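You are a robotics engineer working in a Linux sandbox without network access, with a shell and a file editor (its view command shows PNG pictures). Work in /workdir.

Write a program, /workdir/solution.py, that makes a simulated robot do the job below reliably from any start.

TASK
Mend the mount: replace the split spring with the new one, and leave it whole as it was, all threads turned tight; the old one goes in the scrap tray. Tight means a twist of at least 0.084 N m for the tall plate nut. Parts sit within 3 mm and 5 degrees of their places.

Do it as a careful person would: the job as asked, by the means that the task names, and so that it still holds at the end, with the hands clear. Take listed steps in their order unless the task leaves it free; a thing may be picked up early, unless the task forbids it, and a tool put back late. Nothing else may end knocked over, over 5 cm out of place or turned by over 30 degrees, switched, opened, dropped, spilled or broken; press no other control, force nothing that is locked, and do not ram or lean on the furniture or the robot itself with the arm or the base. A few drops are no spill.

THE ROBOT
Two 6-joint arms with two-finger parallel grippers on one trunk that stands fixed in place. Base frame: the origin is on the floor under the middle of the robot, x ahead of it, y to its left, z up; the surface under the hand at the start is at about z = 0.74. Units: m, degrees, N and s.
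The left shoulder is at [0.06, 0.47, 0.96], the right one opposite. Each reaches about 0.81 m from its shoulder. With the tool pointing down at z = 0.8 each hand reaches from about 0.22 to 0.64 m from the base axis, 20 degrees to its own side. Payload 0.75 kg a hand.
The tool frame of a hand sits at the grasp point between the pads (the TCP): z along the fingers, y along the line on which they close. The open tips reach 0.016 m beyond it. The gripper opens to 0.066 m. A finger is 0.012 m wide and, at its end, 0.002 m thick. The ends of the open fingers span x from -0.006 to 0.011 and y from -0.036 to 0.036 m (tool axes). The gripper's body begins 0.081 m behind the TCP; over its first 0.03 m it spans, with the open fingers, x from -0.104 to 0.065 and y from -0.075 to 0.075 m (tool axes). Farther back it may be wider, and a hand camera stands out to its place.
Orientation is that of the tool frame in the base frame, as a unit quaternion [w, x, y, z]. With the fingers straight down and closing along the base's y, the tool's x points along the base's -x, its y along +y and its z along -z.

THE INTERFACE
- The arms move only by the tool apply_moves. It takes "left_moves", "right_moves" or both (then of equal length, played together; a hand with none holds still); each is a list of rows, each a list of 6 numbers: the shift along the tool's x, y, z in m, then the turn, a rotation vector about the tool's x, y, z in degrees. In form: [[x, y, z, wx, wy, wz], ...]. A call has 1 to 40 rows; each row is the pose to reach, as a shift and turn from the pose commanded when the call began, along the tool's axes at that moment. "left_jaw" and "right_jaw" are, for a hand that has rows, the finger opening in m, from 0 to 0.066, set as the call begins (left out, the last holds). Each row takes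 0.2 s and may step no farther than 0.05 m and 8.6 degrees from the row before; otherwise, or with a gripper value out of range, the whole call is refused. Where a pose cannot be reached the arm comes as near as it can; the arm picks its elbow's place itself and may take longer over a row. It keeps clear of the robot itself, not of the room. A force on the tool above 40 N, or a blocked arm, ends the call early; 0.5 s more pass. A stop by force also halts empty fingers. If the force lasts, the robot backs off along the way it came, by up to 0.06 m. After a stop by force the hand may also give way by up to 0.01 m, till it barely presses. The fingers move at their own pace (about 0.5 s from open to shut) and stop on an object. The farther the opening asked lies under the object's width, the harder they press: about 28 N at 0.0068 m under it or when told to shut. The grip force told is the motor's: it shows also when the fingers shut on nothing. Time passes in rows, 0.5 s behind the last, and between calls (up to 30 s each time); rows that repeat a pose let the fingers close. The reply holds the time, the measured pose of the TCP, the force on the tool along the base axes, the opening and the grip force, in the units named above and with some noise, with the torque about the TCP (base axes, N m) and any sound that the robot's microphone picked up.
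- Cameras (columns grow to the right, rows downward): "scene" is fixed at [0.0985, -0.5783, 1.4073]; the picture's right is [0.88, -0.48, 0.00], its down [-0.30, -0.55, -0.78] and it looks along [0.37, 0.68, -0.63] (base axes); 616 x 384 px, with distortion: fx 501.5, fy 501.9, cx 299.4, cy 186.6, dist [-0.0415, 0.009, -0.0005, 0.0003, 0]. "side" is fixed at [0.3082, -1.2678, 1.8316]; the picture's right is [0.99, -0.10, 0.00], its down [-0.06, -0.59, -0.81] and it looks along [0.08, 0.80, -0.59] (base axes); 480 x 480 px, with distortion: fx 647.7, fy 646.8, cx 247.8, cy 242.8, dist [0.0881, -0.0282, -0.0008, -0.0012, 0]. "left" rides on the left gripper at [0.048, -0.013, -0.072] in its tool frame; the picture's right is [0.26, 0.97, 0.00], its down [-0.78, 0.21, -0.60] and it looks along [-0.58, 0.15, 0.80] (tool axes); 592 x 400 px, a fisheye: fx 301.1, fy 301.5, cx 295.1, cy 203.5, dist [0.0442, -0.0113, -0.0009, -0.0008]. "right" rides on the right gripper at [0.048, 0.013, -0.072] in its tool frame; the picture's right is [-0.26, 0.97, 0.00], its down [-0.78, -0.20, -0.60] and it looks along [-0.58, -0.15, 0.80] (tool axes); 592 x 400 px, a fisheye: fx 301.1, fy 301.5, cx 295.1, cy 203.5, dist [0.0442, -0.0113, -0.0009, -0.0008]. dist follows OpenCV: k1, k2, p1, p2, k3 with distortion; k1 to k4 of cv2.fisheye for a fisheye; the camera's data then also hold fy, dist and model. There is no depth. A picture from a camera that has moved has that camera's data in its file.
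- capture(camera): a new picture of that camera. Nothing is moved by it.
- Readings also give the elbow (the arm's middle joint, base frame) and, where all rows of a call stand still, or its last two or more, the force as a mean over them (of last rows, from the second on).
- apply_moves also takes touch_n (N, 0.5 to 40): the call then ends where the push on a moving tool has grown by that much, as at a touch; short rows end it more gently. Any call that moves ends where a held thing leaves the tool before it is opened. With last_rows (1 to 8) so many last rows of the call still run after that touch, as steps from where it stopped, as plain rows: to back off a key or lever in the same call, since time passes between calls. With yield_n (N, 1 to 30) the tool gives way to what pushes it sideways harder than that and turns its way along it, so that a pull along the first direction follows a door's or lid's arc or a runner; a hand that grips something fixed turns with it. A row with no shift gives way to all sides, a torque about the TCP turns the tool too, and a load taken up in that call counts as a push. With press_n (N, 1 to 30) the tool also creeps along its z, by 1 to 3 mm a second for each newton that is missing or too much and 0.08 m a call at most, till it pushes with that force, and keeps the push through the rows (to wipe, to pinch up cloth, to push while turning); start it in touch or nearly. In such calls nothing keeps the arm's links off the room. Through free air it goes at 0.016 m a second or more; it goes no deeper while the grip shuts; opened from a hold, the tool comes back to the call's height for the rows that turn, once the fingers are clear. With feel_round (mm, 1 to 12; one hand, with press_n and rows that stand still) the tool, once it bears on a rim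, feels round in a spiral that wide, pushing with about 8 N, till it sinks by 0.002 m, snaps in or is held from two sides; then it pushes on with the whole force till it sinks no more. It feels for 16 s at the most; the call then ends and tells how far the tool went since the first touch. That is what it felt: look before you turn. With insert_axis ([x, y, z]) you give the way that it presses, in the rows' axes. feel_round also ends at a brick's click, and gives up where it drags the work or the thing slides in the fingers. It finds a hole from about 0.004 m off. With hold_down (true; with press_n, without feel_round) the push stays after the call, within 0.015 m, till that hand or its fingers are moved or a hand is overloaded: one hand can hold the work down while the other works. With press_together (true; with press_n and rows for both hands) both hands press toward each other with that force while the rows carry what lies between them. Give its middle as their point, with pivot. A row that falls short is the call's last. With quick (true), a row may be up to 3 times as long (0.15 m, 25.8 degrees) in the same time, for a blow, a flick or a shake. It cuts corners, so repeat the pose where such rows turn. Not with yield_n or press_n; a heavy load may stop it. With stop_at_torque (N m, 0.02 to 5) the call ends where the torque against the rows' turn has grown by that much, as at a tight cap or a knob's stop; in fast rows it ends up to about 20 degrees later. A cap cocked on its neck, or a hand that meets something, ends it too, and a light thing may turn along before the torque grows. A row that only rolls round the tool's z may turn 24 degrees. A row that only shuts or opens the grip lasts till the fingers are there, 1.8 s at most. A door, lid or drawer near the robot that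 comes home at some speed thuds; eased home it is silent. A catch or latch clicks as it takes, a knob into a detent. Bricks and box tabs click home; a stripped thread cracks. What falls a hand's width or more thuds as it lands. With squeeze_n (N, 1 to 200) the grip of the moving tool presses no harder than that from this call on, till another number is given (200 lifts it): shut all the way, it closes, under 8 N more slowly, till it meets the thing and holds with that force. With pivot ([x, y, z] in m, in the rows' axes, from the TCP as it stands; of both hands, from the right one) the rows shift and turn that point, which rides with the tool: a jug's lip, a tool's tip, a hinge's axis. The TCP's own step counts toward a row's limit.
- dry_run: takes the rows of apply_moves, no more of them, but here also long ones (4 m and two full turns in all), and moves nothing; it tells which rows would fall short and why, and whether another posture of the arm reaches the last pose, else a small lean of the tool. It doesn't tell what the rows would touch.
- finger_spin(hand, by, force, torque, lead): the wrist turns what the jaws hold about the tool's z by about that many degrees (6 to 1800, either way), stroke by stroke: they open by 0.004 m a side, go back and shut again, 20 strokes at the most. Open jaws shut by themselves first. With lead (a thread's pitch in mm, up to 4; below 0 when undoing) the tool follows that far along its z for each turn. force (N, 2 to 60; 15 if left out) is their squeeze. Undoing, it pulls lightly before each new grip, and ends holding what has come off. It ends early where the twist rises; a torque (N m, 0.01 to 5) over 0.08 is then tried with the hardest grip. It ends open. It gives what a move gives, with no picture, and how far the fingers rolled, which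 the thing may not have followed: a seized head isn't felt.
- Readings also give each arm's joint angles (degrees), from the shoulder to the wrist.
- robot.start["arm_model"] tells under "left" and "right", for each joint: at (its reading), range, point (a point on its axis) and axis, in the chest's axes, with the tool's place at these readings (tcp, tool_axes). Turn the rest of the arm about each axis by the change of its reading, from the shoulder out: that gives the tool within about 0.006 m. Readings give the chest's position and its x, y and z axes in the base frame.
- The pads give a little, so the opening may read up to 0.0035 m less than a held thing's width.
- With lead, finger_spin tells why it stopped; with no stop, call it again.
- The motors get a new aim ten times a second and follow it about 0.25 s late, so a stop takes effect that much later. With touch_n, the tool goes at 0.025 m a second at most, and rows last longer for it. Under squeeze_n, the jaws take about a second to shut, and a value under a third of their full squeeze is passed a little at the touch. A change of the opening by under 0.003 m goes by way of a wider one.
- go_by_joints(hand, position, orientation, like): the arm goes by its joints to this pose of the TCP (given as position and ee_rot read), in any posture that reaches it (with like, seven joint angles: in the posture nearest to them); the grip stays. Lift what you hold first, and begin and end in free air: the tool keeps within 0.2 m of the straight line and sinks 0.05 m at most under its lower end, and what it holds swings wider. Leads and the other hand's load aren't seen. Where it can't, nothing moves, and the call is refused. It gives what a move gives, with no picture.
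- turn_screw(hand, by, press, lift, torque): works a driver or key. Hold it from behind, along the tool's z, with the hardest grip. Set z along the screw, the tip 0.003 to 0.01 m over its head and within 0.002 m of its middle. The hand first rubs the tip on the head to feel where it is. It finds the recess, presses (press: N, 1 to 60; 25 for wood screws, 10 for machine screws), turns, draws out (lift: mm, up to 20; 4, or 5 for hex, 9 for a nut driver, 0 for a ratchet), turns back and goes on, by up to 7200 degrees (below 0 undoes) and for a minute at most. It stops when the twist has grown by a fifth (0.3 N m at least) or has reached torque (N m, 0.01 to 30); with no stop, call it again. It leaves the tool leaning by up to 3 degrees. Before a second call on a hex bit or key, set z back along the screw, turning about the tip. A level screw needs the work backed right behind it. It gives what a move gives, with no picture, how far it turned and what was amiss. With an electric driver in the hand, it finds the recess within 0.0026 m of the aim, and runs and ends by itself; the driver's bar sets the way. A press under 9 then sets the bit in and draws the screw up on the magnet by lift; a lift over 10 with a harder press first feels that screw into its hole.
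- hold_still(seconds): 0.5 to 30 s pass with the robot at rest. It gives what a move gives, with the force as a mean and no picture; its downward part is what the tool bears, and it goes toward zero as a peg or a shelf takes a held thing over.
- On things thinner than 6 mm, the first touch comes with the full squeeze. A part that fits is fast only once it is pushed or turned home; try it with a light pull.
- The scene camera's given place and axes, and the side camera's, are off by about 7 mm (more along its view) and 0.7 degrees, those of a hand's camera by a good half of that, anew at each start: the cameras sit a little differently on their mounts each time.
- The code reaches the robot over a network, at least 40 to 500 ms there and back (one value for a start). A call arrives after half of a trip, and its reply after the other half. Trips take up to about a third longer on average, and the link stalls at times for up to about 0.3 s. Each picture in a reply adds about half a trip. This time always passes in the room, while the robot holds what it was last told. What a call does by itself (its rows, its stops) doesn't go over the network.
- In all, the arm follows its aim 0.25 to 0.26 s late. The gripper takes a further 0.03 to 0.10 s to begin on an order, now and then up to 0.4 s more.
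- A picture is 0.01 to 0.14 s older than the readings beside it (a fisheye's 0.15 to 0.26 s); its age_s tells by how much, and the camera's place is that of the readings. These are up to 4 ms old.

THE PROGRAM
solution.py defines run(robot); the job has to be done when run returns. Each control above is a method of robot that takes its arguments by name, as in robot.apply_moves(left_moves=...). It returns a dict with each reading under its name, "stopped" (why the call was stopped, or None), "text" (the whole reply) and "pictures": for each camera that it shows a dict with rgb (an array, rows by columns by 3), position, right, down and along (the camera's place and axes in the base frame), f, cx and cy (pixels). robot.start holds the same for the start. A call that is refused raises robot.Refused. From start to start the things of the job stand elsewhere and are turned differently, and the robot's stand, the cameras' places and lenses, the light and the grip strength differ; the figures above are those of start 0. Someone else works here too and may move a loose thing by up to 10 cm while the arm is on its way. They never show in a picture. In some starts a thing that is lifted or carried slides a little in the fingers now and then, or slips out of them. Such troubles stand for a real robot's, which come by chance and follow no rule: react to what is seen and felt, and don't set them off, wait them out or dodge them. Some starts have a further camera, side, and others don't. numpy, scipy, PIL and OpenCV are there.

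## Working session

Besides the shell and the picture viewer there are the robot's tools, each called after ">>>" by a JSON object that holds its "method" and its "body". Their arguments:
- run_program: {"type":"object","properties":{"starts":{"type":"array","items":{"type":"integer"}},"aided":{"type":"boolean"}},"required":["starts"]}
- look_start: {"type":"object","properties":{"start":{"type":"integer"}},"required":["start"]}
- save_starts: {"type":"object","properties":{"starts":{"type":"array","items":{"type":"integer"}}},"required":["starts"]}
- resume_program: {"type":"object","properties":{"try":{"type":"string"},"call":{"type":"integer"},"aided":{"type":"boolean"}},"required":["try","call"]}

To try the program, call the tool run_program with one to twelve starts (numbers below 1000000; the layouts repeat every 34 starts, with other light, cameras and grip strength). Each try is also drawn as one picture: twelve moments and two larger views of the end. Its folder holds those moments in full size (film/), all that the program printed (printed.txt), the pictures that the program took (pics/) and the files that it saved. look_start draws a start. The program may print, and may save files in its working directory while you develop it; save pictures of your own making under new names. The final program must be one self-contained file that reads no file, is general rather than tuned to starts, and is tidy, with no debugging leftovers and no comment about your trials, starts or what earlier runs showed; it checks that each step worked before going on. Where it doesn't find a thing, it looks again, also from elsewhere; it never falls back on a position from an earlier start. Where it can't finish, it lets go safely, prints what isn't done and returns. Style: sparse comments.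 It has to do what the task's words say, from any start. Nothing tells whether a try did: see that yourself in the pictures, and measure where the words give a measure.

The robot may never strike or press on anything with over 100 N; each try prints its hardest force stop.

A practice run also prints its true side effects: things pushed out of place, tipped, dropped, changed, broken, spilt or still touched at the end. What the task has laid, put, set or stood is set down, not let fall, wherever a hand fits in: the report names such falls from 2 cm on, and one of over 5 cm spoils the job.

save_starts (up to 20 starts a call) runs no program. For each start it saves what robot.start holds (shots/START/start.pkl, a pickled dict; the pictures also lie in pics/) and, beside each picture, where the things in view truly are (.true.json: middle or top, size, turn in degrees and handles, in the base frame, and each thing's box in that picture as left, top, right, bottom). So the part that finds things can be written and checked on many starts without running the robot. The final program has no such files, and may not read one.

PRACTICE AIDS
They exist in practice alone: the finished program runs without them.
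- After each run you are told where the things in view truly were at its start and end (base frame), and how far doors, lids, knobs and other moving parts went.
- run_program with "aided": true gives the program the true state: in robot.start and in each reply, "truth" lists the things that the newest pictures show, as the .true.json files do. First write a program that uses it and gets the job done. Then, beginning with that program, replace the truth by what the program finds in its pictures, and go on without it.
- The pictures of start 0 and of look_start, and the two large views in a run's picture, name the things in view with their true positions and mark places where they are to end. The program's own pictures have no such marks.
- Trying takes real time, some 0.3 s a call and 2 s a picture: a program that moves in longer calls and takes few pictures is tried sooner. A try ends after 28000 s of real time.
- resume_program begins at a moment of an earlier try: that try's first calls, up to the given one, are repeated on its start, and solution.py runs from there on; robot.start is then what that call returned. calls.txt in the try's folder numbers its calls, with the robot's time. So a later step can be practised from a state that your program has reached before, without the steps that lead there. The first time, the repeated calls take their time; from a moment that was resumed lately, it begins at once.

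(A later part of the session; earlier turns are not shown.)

```bash
cd /workdir && wc -l src/*.py && cat src/a_geometry.py src/b_model.py
```

```text
   86 src/a_geometry.py
  121 src/b_model.py
  263 src/c_vision.py
  234 src/d_arm.py
  650 src/e_job.py
 1354 total
"""Replace the split spring of the rocker mount.

Lengths are in mm and angles in degrees; poses are 4 x 4 matrices. The world frame is that
of the mount: origin on the board under the middle of the spring, y along the spring, z up.
"""
from itertools import islice

import cv2
import numpy as np
from scipy.spatial.transform import Rotation

UP = np.array([0.0, 0.0, 1.0])
DOWN = np.diag([-1.0, 1.0, -1.0])


class Trouble(Exception):
    """A step could not be done."""


class Dropped(Trouble):
    """The part in hand has left the fingers."""


# ---------------------------------------------------------------- geometry

def rot(vector):
    return Rotation.from_rotvec(np.asarray(vector, float), degrees=True).as_matrix()


def rotvec(matrix):
    return Rotation.from_matrix(matrix).as_rotvec(degrees=True)


def pose(position=(0, 0, 0), rotation=np.eye(3)):
    T = np.eye(4)
    T[:3, :3], T[:3, 3] = rotation, position
    return T


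def flat(x, y, z, yaw=0.0):
    return pose((x, y, z), rot(UP * yaw))


def inv(T):
    return pose(-T[:3, :3].T @ T[:3, 3], T[:3, :3].T)


def carry(T, points):
    return np.asarray(points, float) @ T[:3, :3].T + T[:3, 3]


def nudged(T, step):
    """T shifted by step[:3] and turned about its own origin by step[3:], in the outer axes."""
    step = np.asarray(step, float)
    return pose(T[:3, 3] + step[:3], rot(step[3:]) @ T[:3, :3])


def raised(T, height):
    return pose(T[:3, 3] + UP * height, T[:3, :3])


def at_height(T, z):
    return raised(T, z - T[2, 3])


def levelled(T, z):
    return flat(T[0, 3], T[1, 3], z, yaw_of(T))


def gap(A, B):
    """The step that nudges A onto B."""
    return np.r_[B[:3, 3] - A[:3, 3], rotvec(B[:3, :3] @ A[:3, :3].T)]


def yaw_of(T):
    return np.degrees(np.arctan2(T[1, 0], T[0, 0]))


def wrap(angle, period=360.0):
    return (angle + period / 2) % period - period / 2


def norm(v):
    return np.linalg.norm(v, axis=-1)


# ---------------------------------------------------------------- what the things look like

COLOURS = dict(green=(112, 146, 122), wood=(186, 146, 98), rail=(88, 70, 68), steel=(135, 137, 140),
               brass=(140, 118, 45), black=(38, 38, 46), red=(190, 45, 35), bore=(58, 50, 16), hole=(56, 62, 58))
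TABLE, TRAY_FLOOR, REST_TOP, BASE_TOP, RAIL_TOP, STUD_TOP = -11.0, 4.0, 9.0, 16.6, 46.0, 66.0
SHEET, NUT_HEIGHT, PITCH = 6.0, 11.0, 1.25
STUDS = [(x, y) for y in (-46.0, 46.0) for x in (-20.0, 20.0)]


def shades(rgb):
    """Brightness and two colour contrasts, on a log scale so that the light matters little."""
    r, g, b = np.moveaxis(np.log(np.asarray(rgb, np.float32) + 15), -1, 0)
    return np.stack([(r + g + b) * 0.117, (r - g) * 1.8, ((r + g) / 2 - b) * 1.1], -1)


def box(half_x, half_y, x=0.0, y=0.0):
    return np.array([[-1, -1], [1, -1], [1, 1], [-1, 1]]) * [half_x, half_y] + np.array([x, y], float)


def polygon(sides, radius, x=0.0, y=0.0):
    a = np.arange(sides) * 2 * np.pi / sides
    return np.c_[np.cos(a), np.sin(a)] * radius + [x, y]


class Prism:
    """An upright convex prism, with points sampled along its (rounded) edges."""

    def __init__(self, stuff, outline, bottom, top, rounding=0.0, spacing=3.0):
        self.stuff, self.shade, self.rounding = stuff, shades(COLOURS[stuff]), rounding
        side = np.roll(outline, -1, 0) - outline
        out = np.c_[side[:, 1], -side[:, 0]] / norm(side)[:, None]
        self.faces = np.vstack([np.c_[out, np.zeros(len(out))], UP, -UP])
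        self.offsets = np.r_[(out * outline).sum(1), top, -bottom]
        mitre = out + np.roll(out, 1, 0)
        corners = outline - rounding * mitre / (mitre * out).sum(1)[:, None]
        levels = (top - rounding, bottom) if top - bottom > 1 else (top,)
        edges = [(np.r_[a, z], np.r_[b, z]) for z in levels for a, b in zip(corners, np.roll(corners, -1, 0))]
        edges += [(np.r_[a, levels[0]], np.r_[a, levels[-1]]) for a in corners if len(corners) <= 6 and len(levels) > 1]
        points, tangents = [], []
        for a, b in edges:
            n = max(1, int(norm(b - a) / spacing))
            points.append(a + (b - a) * (np.arange(n)[:, None] + 0.5) / n)
            tangents.append(np.tile((b - a) / norm(b - a), (n, 1)))
        self.points, self.tangents = np.vstack(points), np.vstack(tangents)

    def hit(self, origin, rays):
        """The distance along each ray to the prism; infinite where it misses."""
        slope = rays @ self.faces.T
        t = (self.offsets - self.faces @ origin) / np.where(abs(slope) < 1e-9, 1e-9, slope)
        enter, leave = np.where(slope < 0, t, 0).max(1), np.where(slope >= 0, t, np.inf).min(1)
        return np.where((enter < leave) & (enter > 0), enter, np.inf)

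    def top_over(self, points):
        """The prism's height at these points; minus infinity beside it."""
        inside = (points @ self.faces[:-2].T < self.offsets[:-2]).all(-1)
        return np.where(inside, self.offsets[-2], -np.inf)


class Body:
    """A rigid thing. Its origin is the middle of its underside; a gripper closes along its y."""

    def __init__(self, name, prisms, place=np.eye(4), size=None, period=180.0):
        self.name, self.prisms, self.stuff, self.pose = name, prisms, prisms[0].stuff, place
        self.size, self.period = np.array(size, float), period

    def footprint(self, margins=(0, 0)):
        """A grid of points over its underside, widened by the margins."""
        x, y = np.meshgrid(*[np.linspace(-half, half, int(half / 3) + 2) for half in self.size[:2] / 2 + margins])
        return np.c_[x.ravel(), y.ravel(), np.zeros(x.size)]


def make_mount():
    prisms = [Prism('wood', box(84.5, 109.3), 0, BASE_TOP),
              Prism('rail', box(79.8, 15.8, 0, -46), BASE_TOP, RAIL_TOP, 1.0),
              Prism('rail', box(61.8, 12.8, 0, 46), BASE_TOP, RAIL_TOP, 1.0),
              Prism('rail', box(17.7, 17, 0, 75), BASE_TOP, 36.4, 1.0)]
    prisms += [Prism('steel', polygon(6, 5.4, s * x, y), RAIL_TOP, RAIL_TOP + 4, 0, 2)
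               for x, y in ((68, -46), (53, 46)) for s in (-1, 1)]
    prisms += [Prism('steel', polygon(12, 4, x, y), RAIL_TOP, STUD_TOP - 1) for x, y in STUDS]
    return Body('mount', prisms, size=(170, 220, BASE_TOP), period=360.0)


def make_board():
    prisms = [Prism('green', box(170, 370, 15, 0), TABLE, 0, 0, 1e3),
              Prism('steel', box(240, 450, 50, 0), TABLE - 20, TABLE, 0, 1e3)]
    prisms += [Prism('wood', box(3.5, 44.5, x, -240), 0, REST_TOP, 0, 1e3) for x in (-29, -1, 81, 109)]
    return Body('board', prisms)


def make_sheet(name, stuff, length, width, place):
    # The sides of bright steel mirror what is around them, so only its top has an outline.
    prisms = [Prism(stuff, box(length / 2, width / 2), SHEET - 0.1 if stuff == 'steel' else 0, SHEET, 0, 2.5)]
    if name == 'plate':
        prisms += [Prism('hole', polygon(24, 4.9, x), SHEET, SHEET + 0.05) for x in (-20, 20)]
    return Body(name, prisms, place, (length, width, SHEET))


def make_nut(place):
    prisms = [Prism('brass', polygon(6, 7.5), 0, NUT_HEIGHT, 0.3, 1.2),
              Prism('bore', polygon(20, 4.2), NUT_HEIGHT, NUT_HEIGHT + 0.05)]
    return Body('nut', prisms, place, (15, 13, NUT_HEIGHT), 60.0)


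def make_tray(place):
    prisms = [Prism('red', box(70, 80), 0, TRAY_FLOOR, 0, 1e3)]
    for s in (-1, 1):
        prisms += [Prism('red', wall, 6, 28, 1) for wall in (box(3, 82, 72 * s, 0), box(72, 3, 0, 82 * s))]
    return Body('tray', prisms, place, (150, 170, 28))


# A finger in the tool frame, with y counted outward from its pad: convex pieces and sharp edges.
FINGER_PIECES = [
    [(-2.5, 0, 16.3), (8.6, 0, 16.3), (8.6, 2.4, 16.3), (-2.5, 2.4, 16.3),
     (19.5, 0, -39), (19.5, 25, -39), (-22, 5, -39), (-22, 25, -39)],
    [(19.5, 0, -39), (23, 20, -41), (23, 120, -41), (-40, 10, -70), (-40, 120, -70), (-20, 5, -36), (-20, 120, -36),
     (24, 0, -62), (26, 120, -62)]]
FINGER_EDGES = [((8.85, 3.15, 14), (14.61, 14.8, -14), 24), ((-2.07, 0.35, 14), (-17.99, 4.74, -30), 30),
                ((4.5, 0.22, 16.24), (-2.5, 0.22, 15.94), 10)]
TIP = 16.1
```

```bash
cd /workdir && cat src/c_vision.py
```

```text
# ---------------------------------------------------------------- seeing

def sample(image, uv, border=cv2.BORDER_REPLICATE):
    uv = np.asarray(uv, np.float32)
    return cv2.remap(image, uv[..., 0], uv[..., 1], cv2.INTER_LINEAR, borderMode=border)


def profiles(image, uv, normals, steps):
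    """The image across each edge point, averaged a little along the edge."""
    along = np.c_[-normals[:, 1], normals[:, 0]]
    line = uv[:, None] + steps[None, :, None] * normals[:, None]
    return sum(sample(image, line + k * along[:, None]) for k in (-1.5, -0.5, 0.5, 1.5)) / 4


def summit(values, steps):
    """Where each row peaks, between samples, and how high (0 for a peak at the row's end)."""
    best = values.argmax(1)
    j, rows = best.clip(1, len(steps) - 2), np.arange(len(best))
    a, b, c = values[rows, j - 1], values[rows, j], values[rows, j + 1]
    part = np.clip(0.5 * (a - c) / np.minimum(a - 2 * b + c, -1e-6), -1, 1)
    return steps[j] + (steps[1] - steps[0]) * part, np.where(best == j, b, 0)


def likeness(rise, contrast):
    """How much of the expected contrast a change of shade has; strong ones need not show in full."""
    return (rise * contrast).sum(-1) / (norm(contrast) * np.minimum(norm(contrast), 0.5))


class View:
    """A hand camera's picture. tool is the hand's pose in the world, eye the camera's in the hand."""

    def __init__(self, picture, tool, eye, opening):
        self.rgb = picture['rgb'].astype(np.float32)
        self.shades = shades(cv2.GaussianBlur(self.rgb, (0, 0), 0.6))
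        self.focal, self.centre = np.array([picture['f'], picture['fy']]), np.array([picture['cx'], picture['cy']])
        self.lens = np.r_[picture['dist'][::-1], 1.0]
        self.tool, self.eye, self.opening = tool, eye, opening
        self.clear = self.unhidden()

    def place(self, tool, arm):
        """Take the picture as made from this pose of the arm's hand."""
        self.tool = tool
        if arm.held:
            arm.held.pose = tool @ arm.grip

    def pixels(self, q):
        r = np.hypot(q[..., 0], q[..., 1]) + 1e-9
        angle = np.arctan2(r, q[..., 2])
        return q[..., :2] * (angle * np.polyval(self.lens, angle ** 2) / r)[..., None] * self.focal + self.centre

    def project(self, points):
        return self.pixels(carry(inv(self.tool @ self.eye), points))

    def rays(self, uv):
        xy = (uv - self.centre) / self.focal
        angle = d = norm(xy) + 1e-9
        for _ in range(6):
            angle = d / np.polyval(self.lens, angle ** 2)
        return np.c_[xy * (np.sin(angle) / d)[:, None], np.cos(angle)] @ (self.tool @ self.eye)[:3, :3].T

    def unhidden(self):
        """1 where the picture shows the scene, 0 on the fingers and at its rim."""
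        clear = np.zeros(self.rgb.shape[:2], np.uint8)
        cv2.circle(clear, tuple(int(c) for c in self.centre), 330, 1, -1)
        clear[[0, -1]] = clear[:, [0, -1]] = 0
        part = np.linspace(0, 1, 12)[None, :, None]
        for side in (-1, 1):
            for piece in FINGER_PIECES:
                q = carry(inv(self.eye), (np.array(piece) + [0, self.opening / 2, 0]) * [1, side, 1])
                hull = cv2.convexHull((q[:, :2] / np.maximum(q[:, 2:], 0.5)).astype(np.float32))[:, 0]
                hull = np.c_[hull, np.ones(len(hull))]
                hull /= norm(hull)[:, None]
                rim = (hull[:, None] * (1 - part) + np.roll(hull, -1, 0)[:, None] * part).reshape(-1, 3)
                cv2.fillPoly(clear, [self.pixels(rim).round().astype(np.int32)], 0)
        return cv2.erode(clear, np.ones((7, 7), np.uint8)).astype(np.float32)

    def hide(self, body):
        points = body.footprint((2, 2))
        uv = self.project(carry(body.pose, np.vstack([points, points + UP * body.size[2]])))
        cv2.fillConvexPoly(self.clear, cv2.convexHull(uv.round().astype(np.int32)), 0)

    def balance(self, bodies):
        """Take the camera's tint out, by the colour of the first body."""
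        uv = np.mgrid[:self.rgb.shape[1]:8, :self.rgb.shape[0]:8].reshape(2, -1).T
        uv = uv[self.shows(uv) & (self.cast(bodies, uv)[0] == 0)]
        if len(uv) > 50:
            self.shades[..., 1:] -= (np.median(self.shades[uv[:, 1], uv[:, 0]], 0) - bodies[0].prisms[0].shade)[1:]

    def shows(self, uv):
        return sample(self.clear, uv[None], cv2.BORDER_CONSTANT)[0] > 0.99

    def cast(self, bodies, uv):
        """The number of the prism that each pixel shows (-1 for none) and its distance."""
        origin, rays = (self.tool @ self.eye)[:3, 3], self.rays(uv)
        depth = np.array([prism.hit(carry(inv(b.pose), origin), rays @ b.pose[:3, :3])
                          for b in bodies for prism in b.prisms])
        return np.where(np.isfinite(depth.min(0)), depth.argmin(0), -1), depth.min(0)

    def outline(self, bodies, wanted):
        """The points of the wanted bodies' edges that show against another material."""
        prisms = [(b, prism) for b in bodies for prism in b.prisms]
        own = np.concatenate([np.full(len(p.points), k) for k, (b, p) in enumerate(prisms) if b in wanted])
        points = np.vstack([carry(b.pose, p.points) for b, p in prisms if b in wanted])
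        tangents = np.vstack([p.tangents @ b.pose[:3, :3].T for b, p in prisms if b in wanted])
        uv = self.project(points)
        along = (self.project(points + 0.1 * tangents) - uv) * 10
        distance = norm(points - (self.tool @ self.eye)[:3, 3])
        keep = self.shows(uv) & (norm(along) * distance > 0.3 * self.focal[0])
        own, points, uv, along, distance = (a[keep] for a in (own, points, uv, along, distance))
        normals = np.c_[along[:, 1], -along[:, 0]] / norm(along)[:, None]
        rounding = np.array([p.rounding for _, p in prisms])[own]
        bulge = rounding * self.focal[0] / distance
        aside = (bulge + 1.8)[:, None] * normals
        seen, depth = self.cast(bodies, np.vstack([uv + aside, uv - aside, uv]))
        ahead, behind, _ = seen.reshape(3, -1)
        flip = ahead == own
        normals[flip] *= -1
        inner, outer = np.where(flip, ahead, behind), np.where(flip, behind, ahead)
        shade = np.array([p.shade for _, p in prisms])
        contrast = shade[outer] - shade[own]
        keep = (inner == own) & (outer >= 0) & (norm(contrast) > 0.1)
        keep &= depth.reshape(3, -1)[2] > distance - 2.5 * rounding - 3
        owner = np.array([bodies.index(b) for b, _ in prisms])[own]
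        return [a[keep] for a in (owner, points, uv + bulge[:, None] * normals, normals, contrast)]

    def edge_offsets(self, uv, normals, contrast, reach):
        """How far along its normal each edge truly lies, and how much that counts.

        The edge is picked by colour, and placed by brightness where that shows a sharp step.
        """
        steps = np.arange(-reach - 1.5, reach + 1.51, 0.5)
        line = profiles(self.shades, uv, normals, steps)
        rough, match = summit(likeness(line[:, 6:] - line[:, :-6], contrast[:, None]), steps[3:-3])
        steps = np.arange(-2.25, 2.3, 0.25)
        line = profiles(self.rgb, uv + rough[:, None] * normals, normals, steps)
        fine, sharp = summit(norm(line[:, 6:] - line[:, :-6]), steps[3:-3])
        offsets = rough + fine * (sharp > 6)
        found = (match > 0.25) & self.shows(uv + offsets[:, None] * normals)
        return offsets, found * np.where(sharp > 6, 1.0, min(1.0, (reach / 10) ** 2))

    def sweep(self, bodies, body, radius):
        """The level shift within that radius which brings most of a body's edges onto their contrast."""
        _, points, _, normals, contrast = self.outline(bodies, [body])
        if len(points) < 10:
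            return np.zeros(3)
        shifts = np.mgrid[-1:1:31j, -1:1:31j, 0:1].reshape(3, -1).T * radius
        uv, soft = self.project(points + shifts[:, None]), cv2.GaussianBlur(self.shades, (0, 0), 1.5)
        match = likeness(sample(soft, uv + 4 * normals) - sample(soft, uv - 4 * normals), contrast).clip(0, 0.7)
        return shifts[(match * sample(self.clear, uv, cv2.BORDER_CONSTANT)).sum(1).argmax()]

    def fit(self, bodies, slack, tool_slack=None, held=None, reaches=(12, 8, 5, 3, 3)):
        """Move the tool and the bodies till their edges lie on the picture's.

        slack gives, for each body whose edges count, how far it may shift and turn in its own
        axes (None: it is fixed). Returns each body's count of matched and of visible points.
        """
        movers = [b for b in slack if slack[b] is not None]
        spread = np.concatenate([tool_slack or [1e-4] * 6] + [slack[b] for b in movers])
        moved = np.zeros(len(spread))
        for reach in reaches:
            owner, points, uv, normals, contrast = self.outline(bodies, slack)
            if not len(uv):
                return {b: (0, 0) for b in slack}
            offsets, found = self.edge_offsets(uv, normals, contrast, reach)
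            plain = self.project(points)
            slope = np.stack([((self.project(points + 0.1 * e) - plain) * normals).sum(1) * 10 for e in np.eye(3)], 1)

            def rates(T):
                local = slope @ T[:3, :3]
                return np.c_[local, np.radians(np.cross(carry(inv(T), points), local))]

            A = np.hstack([-rates(self.tool)] + [rates(b.pose) * (owner == bodies.index(b))[:, None] for b in movers])
            step = np.zeros(len(spread))
            for scale in np.geomspace(reach / 2, reach / 6, 8):
                weight = found / (1 + ((offsets - A @ step) / scale) ** 2) / (2 * scale) ** 2
                step = np.linalg.solve(A.T @ (A * weight[:, None]) + np.diag(spread ** -2.0),
                                       A.T @ (weight * offsets) - moved / spread ** 2)
            moved += step
            grip = inv(self.tool) @ held.pose if held else None
            self.tool = self.tool @ pose(step[:3], rot(step[3:6]))
            if held:
                held.pose = self.tool @ grip
            for b, s in zip(movers, step[6:].reshape(-1, 6)):
                b.pose = b.pose @ pose(s[:3], rot(s[3:]))
        matched = (found > 0) & (abs(offsets - A @ step) < 1.5)
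        return {b: (int(matched[owner == bodies.index(b)].sum()), int((owner == bodies.index(b)).sum())) for b in slack}

    def likely_places(self, body, middle, radius, level, on_green=False):
        """Where a patch of the body's colour and outline lies on that level, the best first.

        Metal glares, so on the green board any other colour counts.
        """
        length, width, height = body.size
        nearest = norm(cv2.GaussianBlur(self.shades, (0, 0), 0.8)[:, :, None] - shades(list(COLOURS.values())[:-2])).argmin(2)
        alike = np.array([stuff != 'green' if on_green else stuff == body.stuff for stuff in COLOURS])[nearest]
        cell = max(1.5, width / 24)
        axis = np.arange(-radius - length, radius + length, cell)
        x, y = np.meshgrid(axis + middle[0], axis + middle[1])
        uv = self.project(np.stack([x, y, np.full_like(x, level + 0.7 * height)], -1))
        known = sample(self.clear, uv, cv2.BORDER_CONSTANT)
        alike = sample(alike.astype(np.float32), uv) * known
        n = int(0.8 * length / cell + 0.4 * width / cell) + 4
        u, v = np.meshgrid(np.arange(-n, n + 1) * cell, np.arange(-n, n + 1) * cell)
        yaws = np.arange(0, 180, 4.0 if width > 100 else 7.5) if body.period > 60 else [0.0]
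        scores = []
        for a in np.radians(yaws):
            beyond = np.maximum(abs(u * np.cos(a) + v * np.sin(a)) - length / 2,
                                abs(v * np.cos(a) - u * np.sin(a)) - width / 2)
            shares = []
            for region in (beyond < 0, (beyond > cell) & (beyond < 5 * cell)):
                kernel = (region / region.sum()).astype(np.float32)
                shares.append(cv2.filter2D(alike, -1, kernel) / np.maximum(cv2.filter2D(known, -1, kernel), 0.6))
            scores.append(shares[0] - shares[1])
        best, turn = np.max(scores, 0), np.argmax(scores, 0)
        best[np.hypot(x - middle[0], y - middle[1]) > radius] = 0
        while best.max() > 0.2:
            k = np.unravel_index(best.argmax(), best.shape)
            yield flat(x[k], y[k], level, yaws[turn[k]])
            best[np.hypot(x - x[k], y - y[k]) < 0.6 * width] = 0


def find_eye(picture, side):
    """The camera's pose in the tool frame, from the edges of the wide open fingers."""
    s = 1 if side == 'right' else -1
    axes = np.array([[-0.2563 * s, 0.9666, 0], [-0.7759, -0.2055 * s, -0.5964], [-0.5765, -0.1531 * s, 0.8026]]).T
    nominal = pose((48.25, 12.87 * s, -72.8), Rotation.from_matrix(axes).as_matrix())
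    view = View(picture, np.eye(4), nominal, 66.0)
    points, tangents, inside = [], [], []
    for mirror in np.array([[1, -1, 1], [1, 1, 1]]):
        for a, b, n in FINGER_EDGES:
            points.append((np.linspace(a, b, n) + [0, 33, 0]) * mirror)
            tangents.append(np.tile(np.subtract(b, a) * mirror * 0.01, (n, 1)))
            inside.append(np.tile(np.array([3, 34, -2]) * mirror, (n, 1)))
    points, tangents, inside = np.vstack(points), np.vstack(tangents), np.vstack(inside)
    uv = view.project(points)
    normals = (view.project(points + tangents) - uv)[:, ::-1] * [1, -1]
    normals *= (np.sign(((uv - view.project(inside)) * normals).sum(1)) / norm(normals))[:, None]
    grey = view.rgb.mean(2)
    soft = np.log(cv2.GaussianBlur(grey, (0, 0), 1.5) + 20)
    shifts = np.mgrid[-11:12, -11:12, -13:14].reshape(3, -1).T
    trial = view.project(points[None] - shifts[:, None])
    rise = sample(cv2.Sobel(soft, -1, 1, 0), trial) * normals[:, 0] + sample(cv2.Sobel(soft, -1, 0, 1), trial) * normals[:, 1]
    x = np.r_[shifts[rise.clip(-1, 1.5).mean(1).argmax()], 0.0, 0.0, 0.0]

    def across(x):
        view.eye = nudged(nominal, x)
        return (view.project(points) * normals).sum(1)

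    prior = np.array([4, 4, 4, 0.3, 0.3, 0.3]) ** -2.0
    for reach in (5, 5, 3, 2, 2, 2):
        A = np.stack([across(x + 0.01 * e) - across(x) for e in np.eye(6)], 1) / 0.01
        uv = view.project(points)
        steps = np.arange(-reach - 1.5, reach + 1.51, 0.5)
        line = profiles(np.log(grey + 20), uv, normals, steps)
        rough, contrast = summit(line[:, 6:] - line[:, :-6], steps[3:-3])
        steps = np.arange(-2.25, 2.3, 0.25)
        line = profiles(grey, uv + rough[:, None] * normals, normals, steps)
        fine, sharp = summit(line[:, 6:] - line[:, :-6], steps[3:-3])
        weight = ((contrast > 0.2) & (sharp > 6)) / (1 + ((rough + fine) * 5 / reach) ** 2) / 0.3 ** 2
        x += np.linalg.solve(A.T @ (A * weight[:, None]) + np.diag(prior), A.T @ (weight * (rough + fine)) - prior * x)
    return nudged(nominal, x)
```

```bash
cd /workdir && cat src/d_arm.py
```

```text
# ---------------------------------------------------------------- one arm

JOINTS = [0, 1, 3, 4, 5, 6]
PLAY = np.array([0.33, 1.7, 0.5, 0.3, 0.3, 0.3])      # what a joint's command gains before it overcomes friction
JITTER = np.array([0.03, 0.05, 0.1, 0.1, 0.1, 0.1])
SAG = np.array([0.0, 1.2, 0.5, 0.0, 0.0, 0.0])
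STRETCH = 620.0                                        # shoulder to wrist: no target may lie farther


class Compass:
    """The turn from the base frame to the world, from places of the hands that were both read and seen."""

    def __init__(self):
        self.pairs, self.heading = [], np.eye(3)

    def add(self, reading, tool):
        if all(norm(tool[:2, 3] - seen[:2]) > 30 for _, seen in self.pairs):
            self.pairs.append((reading[:3, 3], tool[:3, 3]))
        read, seen = (np.array(side) @ [1, 1j, 0] for side in zip(*self.pairs))
        turn = np.vdot(read - read.mean(), seen - seen.mean()) + 1000 * np.exp(1j * np.radians(yaw_of(tool @ inv(reading))))
        self.heading = rot(UP * np.degrees(np.angle(turn)))

    def shift_world(self, T):
        self.pairs, self.heading = [(read, carry(T, seen)) for read, seen in self.pairs], T[:3, :3] @ self.heading


class Arm:
    """Moves a hand to poses in the world, allowing for friction and for the errors of its readings."""

    def __init__(self, robot, side, compass):
        self.robot, self.side, self.compass = robot, side, compass
        model, chest = robot.start['arm_model'][side], np.array(robot.start['chest position'])
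        self.zero = np.array(model['at'])[JOINTS]
        self.points = (np.array(model['point'])[JOINTS] + chest) * 1e3
        self.axes = np.array(model['axis'])[JOINTS]
        self.axes /= norm(self.axes)[:, None]
        self.first = pose((np.array(model['tcp']) + chest) * 1e3,
                          Rotation.from_matrix(np.transpose(model['tool_axes'])).as_matrix())
        self.signs = np.r_[np.ones(5), np.sign(self.axes[5] @ self.first[:3, 2])]
        self.axes, self.zero = self.axes * self.signs[:, None], self.zero * self.signs
        self.hand_length = norm(self.first[:3, 3] - self.points[4])
        self.note(robot.start)
        self.command, self.taken = self.q - SAG, PLAY / 2
        self.eye, self.held, self.grip = None, None, None
        self.anchor = (np.eye(4), np.eye(4))

    def forward(self, q):
        """The tool's pose by the readings at these joint angles, and its rates per degree."""
        T, points, axes = np.eye(4), [], []
        for point, axis, angle in zip(self.points, self.axes, q - self.zero):
            points.append(carry(T, point))
            axes.append(T[:3, :3] @ axis)
            R = rot(axis * angle)
            T = T @ pose(point - R @ point, R)
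        T = T @ self.first
        return T, np.hstack([np.radians(np.cross(axes, T[:3, 3] - points)), axes]).T

    def solve(self, target, q):
        weight = np.array([1, 1, 1, 0.7, 0.7, 0.7])
        for _ in range(20):
            T, J = self.forward(q)
            A, error = J * weight[:, None], gap(T, target) * weight
            step = np.linalg.solve(A.T @ A + 1e-4 * np.eye(6), A.T @ error)
            if q[2] + step[2] < 16:
                step = np.linalg.lstsq(A * [1, 1, 0, 1, 1, 1], error, rcond=None)[0]
                step[2] = 16 - q[2]
            q = q + step * min(1.0, 15 / (abs(step).max() + 1e-9))
            if abs(step).max() < 0.005:
                break
        return q

    def note(self, reply):
        """Take in the readings of a reply."""
        self.reply = reply
        w, x, y, z = reply[self.side + '_ee_rot']
        self.reading = pose(np.array(reply[self.side + '_position']) * 1e3, Rotation.from_quat([x, y, z, w]).as_matrix())
        self.opening = reply[self.side + '_gripper_width'] * 1e3
        self.bearing = reply[self.side + '_force'][2]
        q = np.array(reply[self.side + '_joint angles'])[JOINTS] * self.signs
        T, J = self.forward(q)
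        weight = 1 / np.array([0.1, 0.1, 0.1, 0.06, 0.06, 0.06])
        A = J * weight[:, None]
        self.q = q + np.linalg.solve(A.T @ A + np.eye(6) / 0.05 ** 2, A.T @ (gap(T, self.reading) * weight))

    def to_world(self, T):
        read, seen = self.anchor
        place = seen[:3, 3] + self.compass.heading @ (T[:3, 3] - read[:3, 3])
        return pose(place, seen[:3, :3] @ read[:3, :3].T @ T[:3, :3])

    def to_reading(self, T):
        read, seen = self.anchor
        place = read[:3, 3] + self.compass.heading.T @ (T[:3, 3] - seen[:3, 3])
        return pose(place, read[:3, :3] @ seen[:3, :3].T @ T[:3, :3])

    @property
    def tool(self):
        return self.to_world(self.reading)

    @property
    def shoulder(self):
        return self.to_world(pose(self.points[1]))[:2, 3]

    def seen_at(self, tool, by_mount=True):
        """Tie the readings to the pose that a picture has shown."""
        self.anchor = (self.reading, tool)
        if by_mount:
            self.compass.add(self.reading, tool)

    def shift_world(self, T):
        self.anchor = (self.anchor[0], T @ self.anchor[1])

    def stretch(self, tool):
        """How far the wrist would be from the shoulder."""
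        return norm(carry(self.to_reading(tool), (0, 0, -self.hand_length)) - self.points[1])

    def rows_between(self, a, b):
        """The commands that lead from a to b in steps that a row may take."""
        way = gap(self.forward(a)[0], self.forward(b)[0])
        n = max(norm(way[:3]) / 47, norm(way[3:]) / (8.2 if (a != b)[:5].any() else 23.5))
        return np.linspace(a, b, int(n) + 2)[1:]

    def send(self, commands, jaw=None, **options):
        """Play joint commands, a row each. Returns why the arm stopped, if it did."""
        if jaw is not None:
            options[self.side + '_jaw'] = jaw / 1e3
        commands = [c for a, b in zip([self.command, *commands], commands) for c in self.rows_between(a, b)]
        for k in range(0, len(commands), 40):
            origin = inv(self.forward(self.command)[0])
            steps = [origin @ self.forward(c)[0] for c in commands[k:k + 40]]
            rows = [np.r_[T[:3, 3] / 1e3, rotvec(T[:3, :3])].tolist() for T in steps]
            self.note(self.robot.apply_moves(**{self.side + '_moves': rows}, **options))
            for c in commands[k:k + 40]:
                self.command, self.taken = c, np.clip(self.taken + c - self.command, 0, PLAY)
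            stopped = self.reply['stopped']
            if 'out of reach' in self.reply['text']:
                stopped = 'out of reach'
            if stopped:
                if 'measured' in stopped or stopped == 'out of reach':
                    self.command = self.q
                else:
                    self.command = min(commands, key=lambda c: norm(c + SAG - self.q))
                    self.command = np.r_[self.command[:5], self.q[5]]
                self.taken = np.clip(self.command - self.q + SAG + PLAY / 2, 0, PLAY)
            if self.held and jaw is None and self.opening < self.held.size[1] - 4:
                raise Dropped(f'the {self.held.name} slipped out of the fingers')
            if stopped:
                return stopped

    def relax(self):
        """Take the strain out of the joints."""
        self.send([self.q - SAG] * 2)
        self.taken = PLAY / 2

    def move(self, target, pace=25.0, **options):
        """Go to the target along a straight line, by pace mm a row."""
        if self.stretch(target) > STRETCH:
            raise Trouble(f'the {self.side} hand cannot reach that far')
        start, q, taken, commands = self.tool, self.q, self.taken, []
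        base = self.command - self.q - self.taken
        turn = self.roll_for(target) - q[5]
        if abs(turn) < 90:
            turn = 0.0
        way = gap(start, target @ flat(0, 0, 0, -turn))
        n = int(max(norm(way[:3]) / pace, (norm(way[3:]) + abs(turn)) / 6)) + 1
        for k in range(1, n + 1):
            aim = self.solve(self.to_reading(nudged(start, way * k / n) @ flat(0, 0, 0, turn * k / n)), q)
            q, taken = aim, np.clip(taken + 6 * (aim - q), 0, PLAY)
            commands.append(base + q + taken)
        return self.send(commands, **options)

    def trim(self, target, **options):
        """One small step to the target, by those joints that will follow it most surely."""
        weight = np.array([1, 1, 0.6, 0.3, 0.3, 0.5])
        A = self.forward(self.q)[1] * weight[:, None]
        error = gap(self.reading, self.to_reading(target)) * weight
        choices = []
        for used in np.ndindex(*[2] * 6):
            step = np.linalg.lstsq(A * used, error, rcond=None)[0] * used
            play = np.where(step > 0, PLAY - self.taken, -self.taken) * used
            doubt = norm(A.T) * (JITTER * used + 0.25 * abs(play) + 0.05 * abs(step))
            choices.append((norm(A @ step - error) ** 2 + norm(doubt) ** 2, step, play))
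        _, step, play = min(choices, key=lambda c: c[0])
        n = int(max(norm(error[:3]) / 4, norm(step) / 5)) + 1
        before, taken = self.q, self.taken
        stopped = self.send([self.command + 0.9 * play + step * (k + 1) / n for k in range(n)], **options)
        went = self.q - before
        self.taken = np.where(abs(went) > 0.08, (went > 0) * PLAY, np.clip(taken + 0.9 * play + step, 0, PLAY))
        return stopped

    def settle(self, target, across=0.7, height=1.3, tries=6):
        """Trim till the tool lies that near to the target."""
        for _ in range(tries):
            error = gap(self.tool, target)
            if norm(error[:2]) < across and abs(error[2]) < height and norm(error[3:]) < 3:
                return True
            self.trim(target)
        return False

    def touch_down(self, target, lowest=10.0):
        """Go down to the target, and on till the tool bears on something. False if it never does."""
        free = np.clip(self.bearing, -2, 3)
        self.move(target, pace=3)
        while self.bearing < free + 5 and not self.reply['stopped']:
            if self.tool[2, 3] < target[2, 3] - lowest:
                return False
            self.move(at_height(target, self.tool[2, 3] - 3), pace=3)
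        return True

    def roll_for(self, target):
        """The last joint's angle at this pose."""
        turn = yaw_of(inv(self.tool) @ target)
        return wrap(self.solve(self.to_reading(target), self.q + np.eye(6)[5] * turn)[5])

    def resync(self):
        """Make the commanded pose known again; the hand must be in free air."""
        T = self.forward(self.command)[0]
        x, y, z, w = Rotation.from_matrix(T[:3, :3]).as_quat()
        self.note(self.robot.go_by_joints(hand=self.side, position=(T[:3, 3] / 1e3).tolist(), orientation=[w, x, y, z],
                                          like=self.reply[self.side + '_joint angles']))
        self.taken = np.clip(self.command - self.q + SAG + PLAY / 2, 0, PLAY)

    def roll(self, angle, pace=23.0, **options):
        """Set the fingers, then turn the last joint alone; clockwise from above is positive."""
        n = int(np.ceil(abs(angle) / pace))
        return self.send([self.command + np.eye(6)[5] * a for a in np.linspace(0, angle, n + 1)], **options)

    def jaws(self, opening, rows=1, **options):
        self.send([self.command] * rows, jaw=opening, **options)

    def view(self):
        picture = self.robot.capture(camera=self.side)['pictures'][self.side]
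        return View(picture, self.tool, self.eye, self.opening)
```

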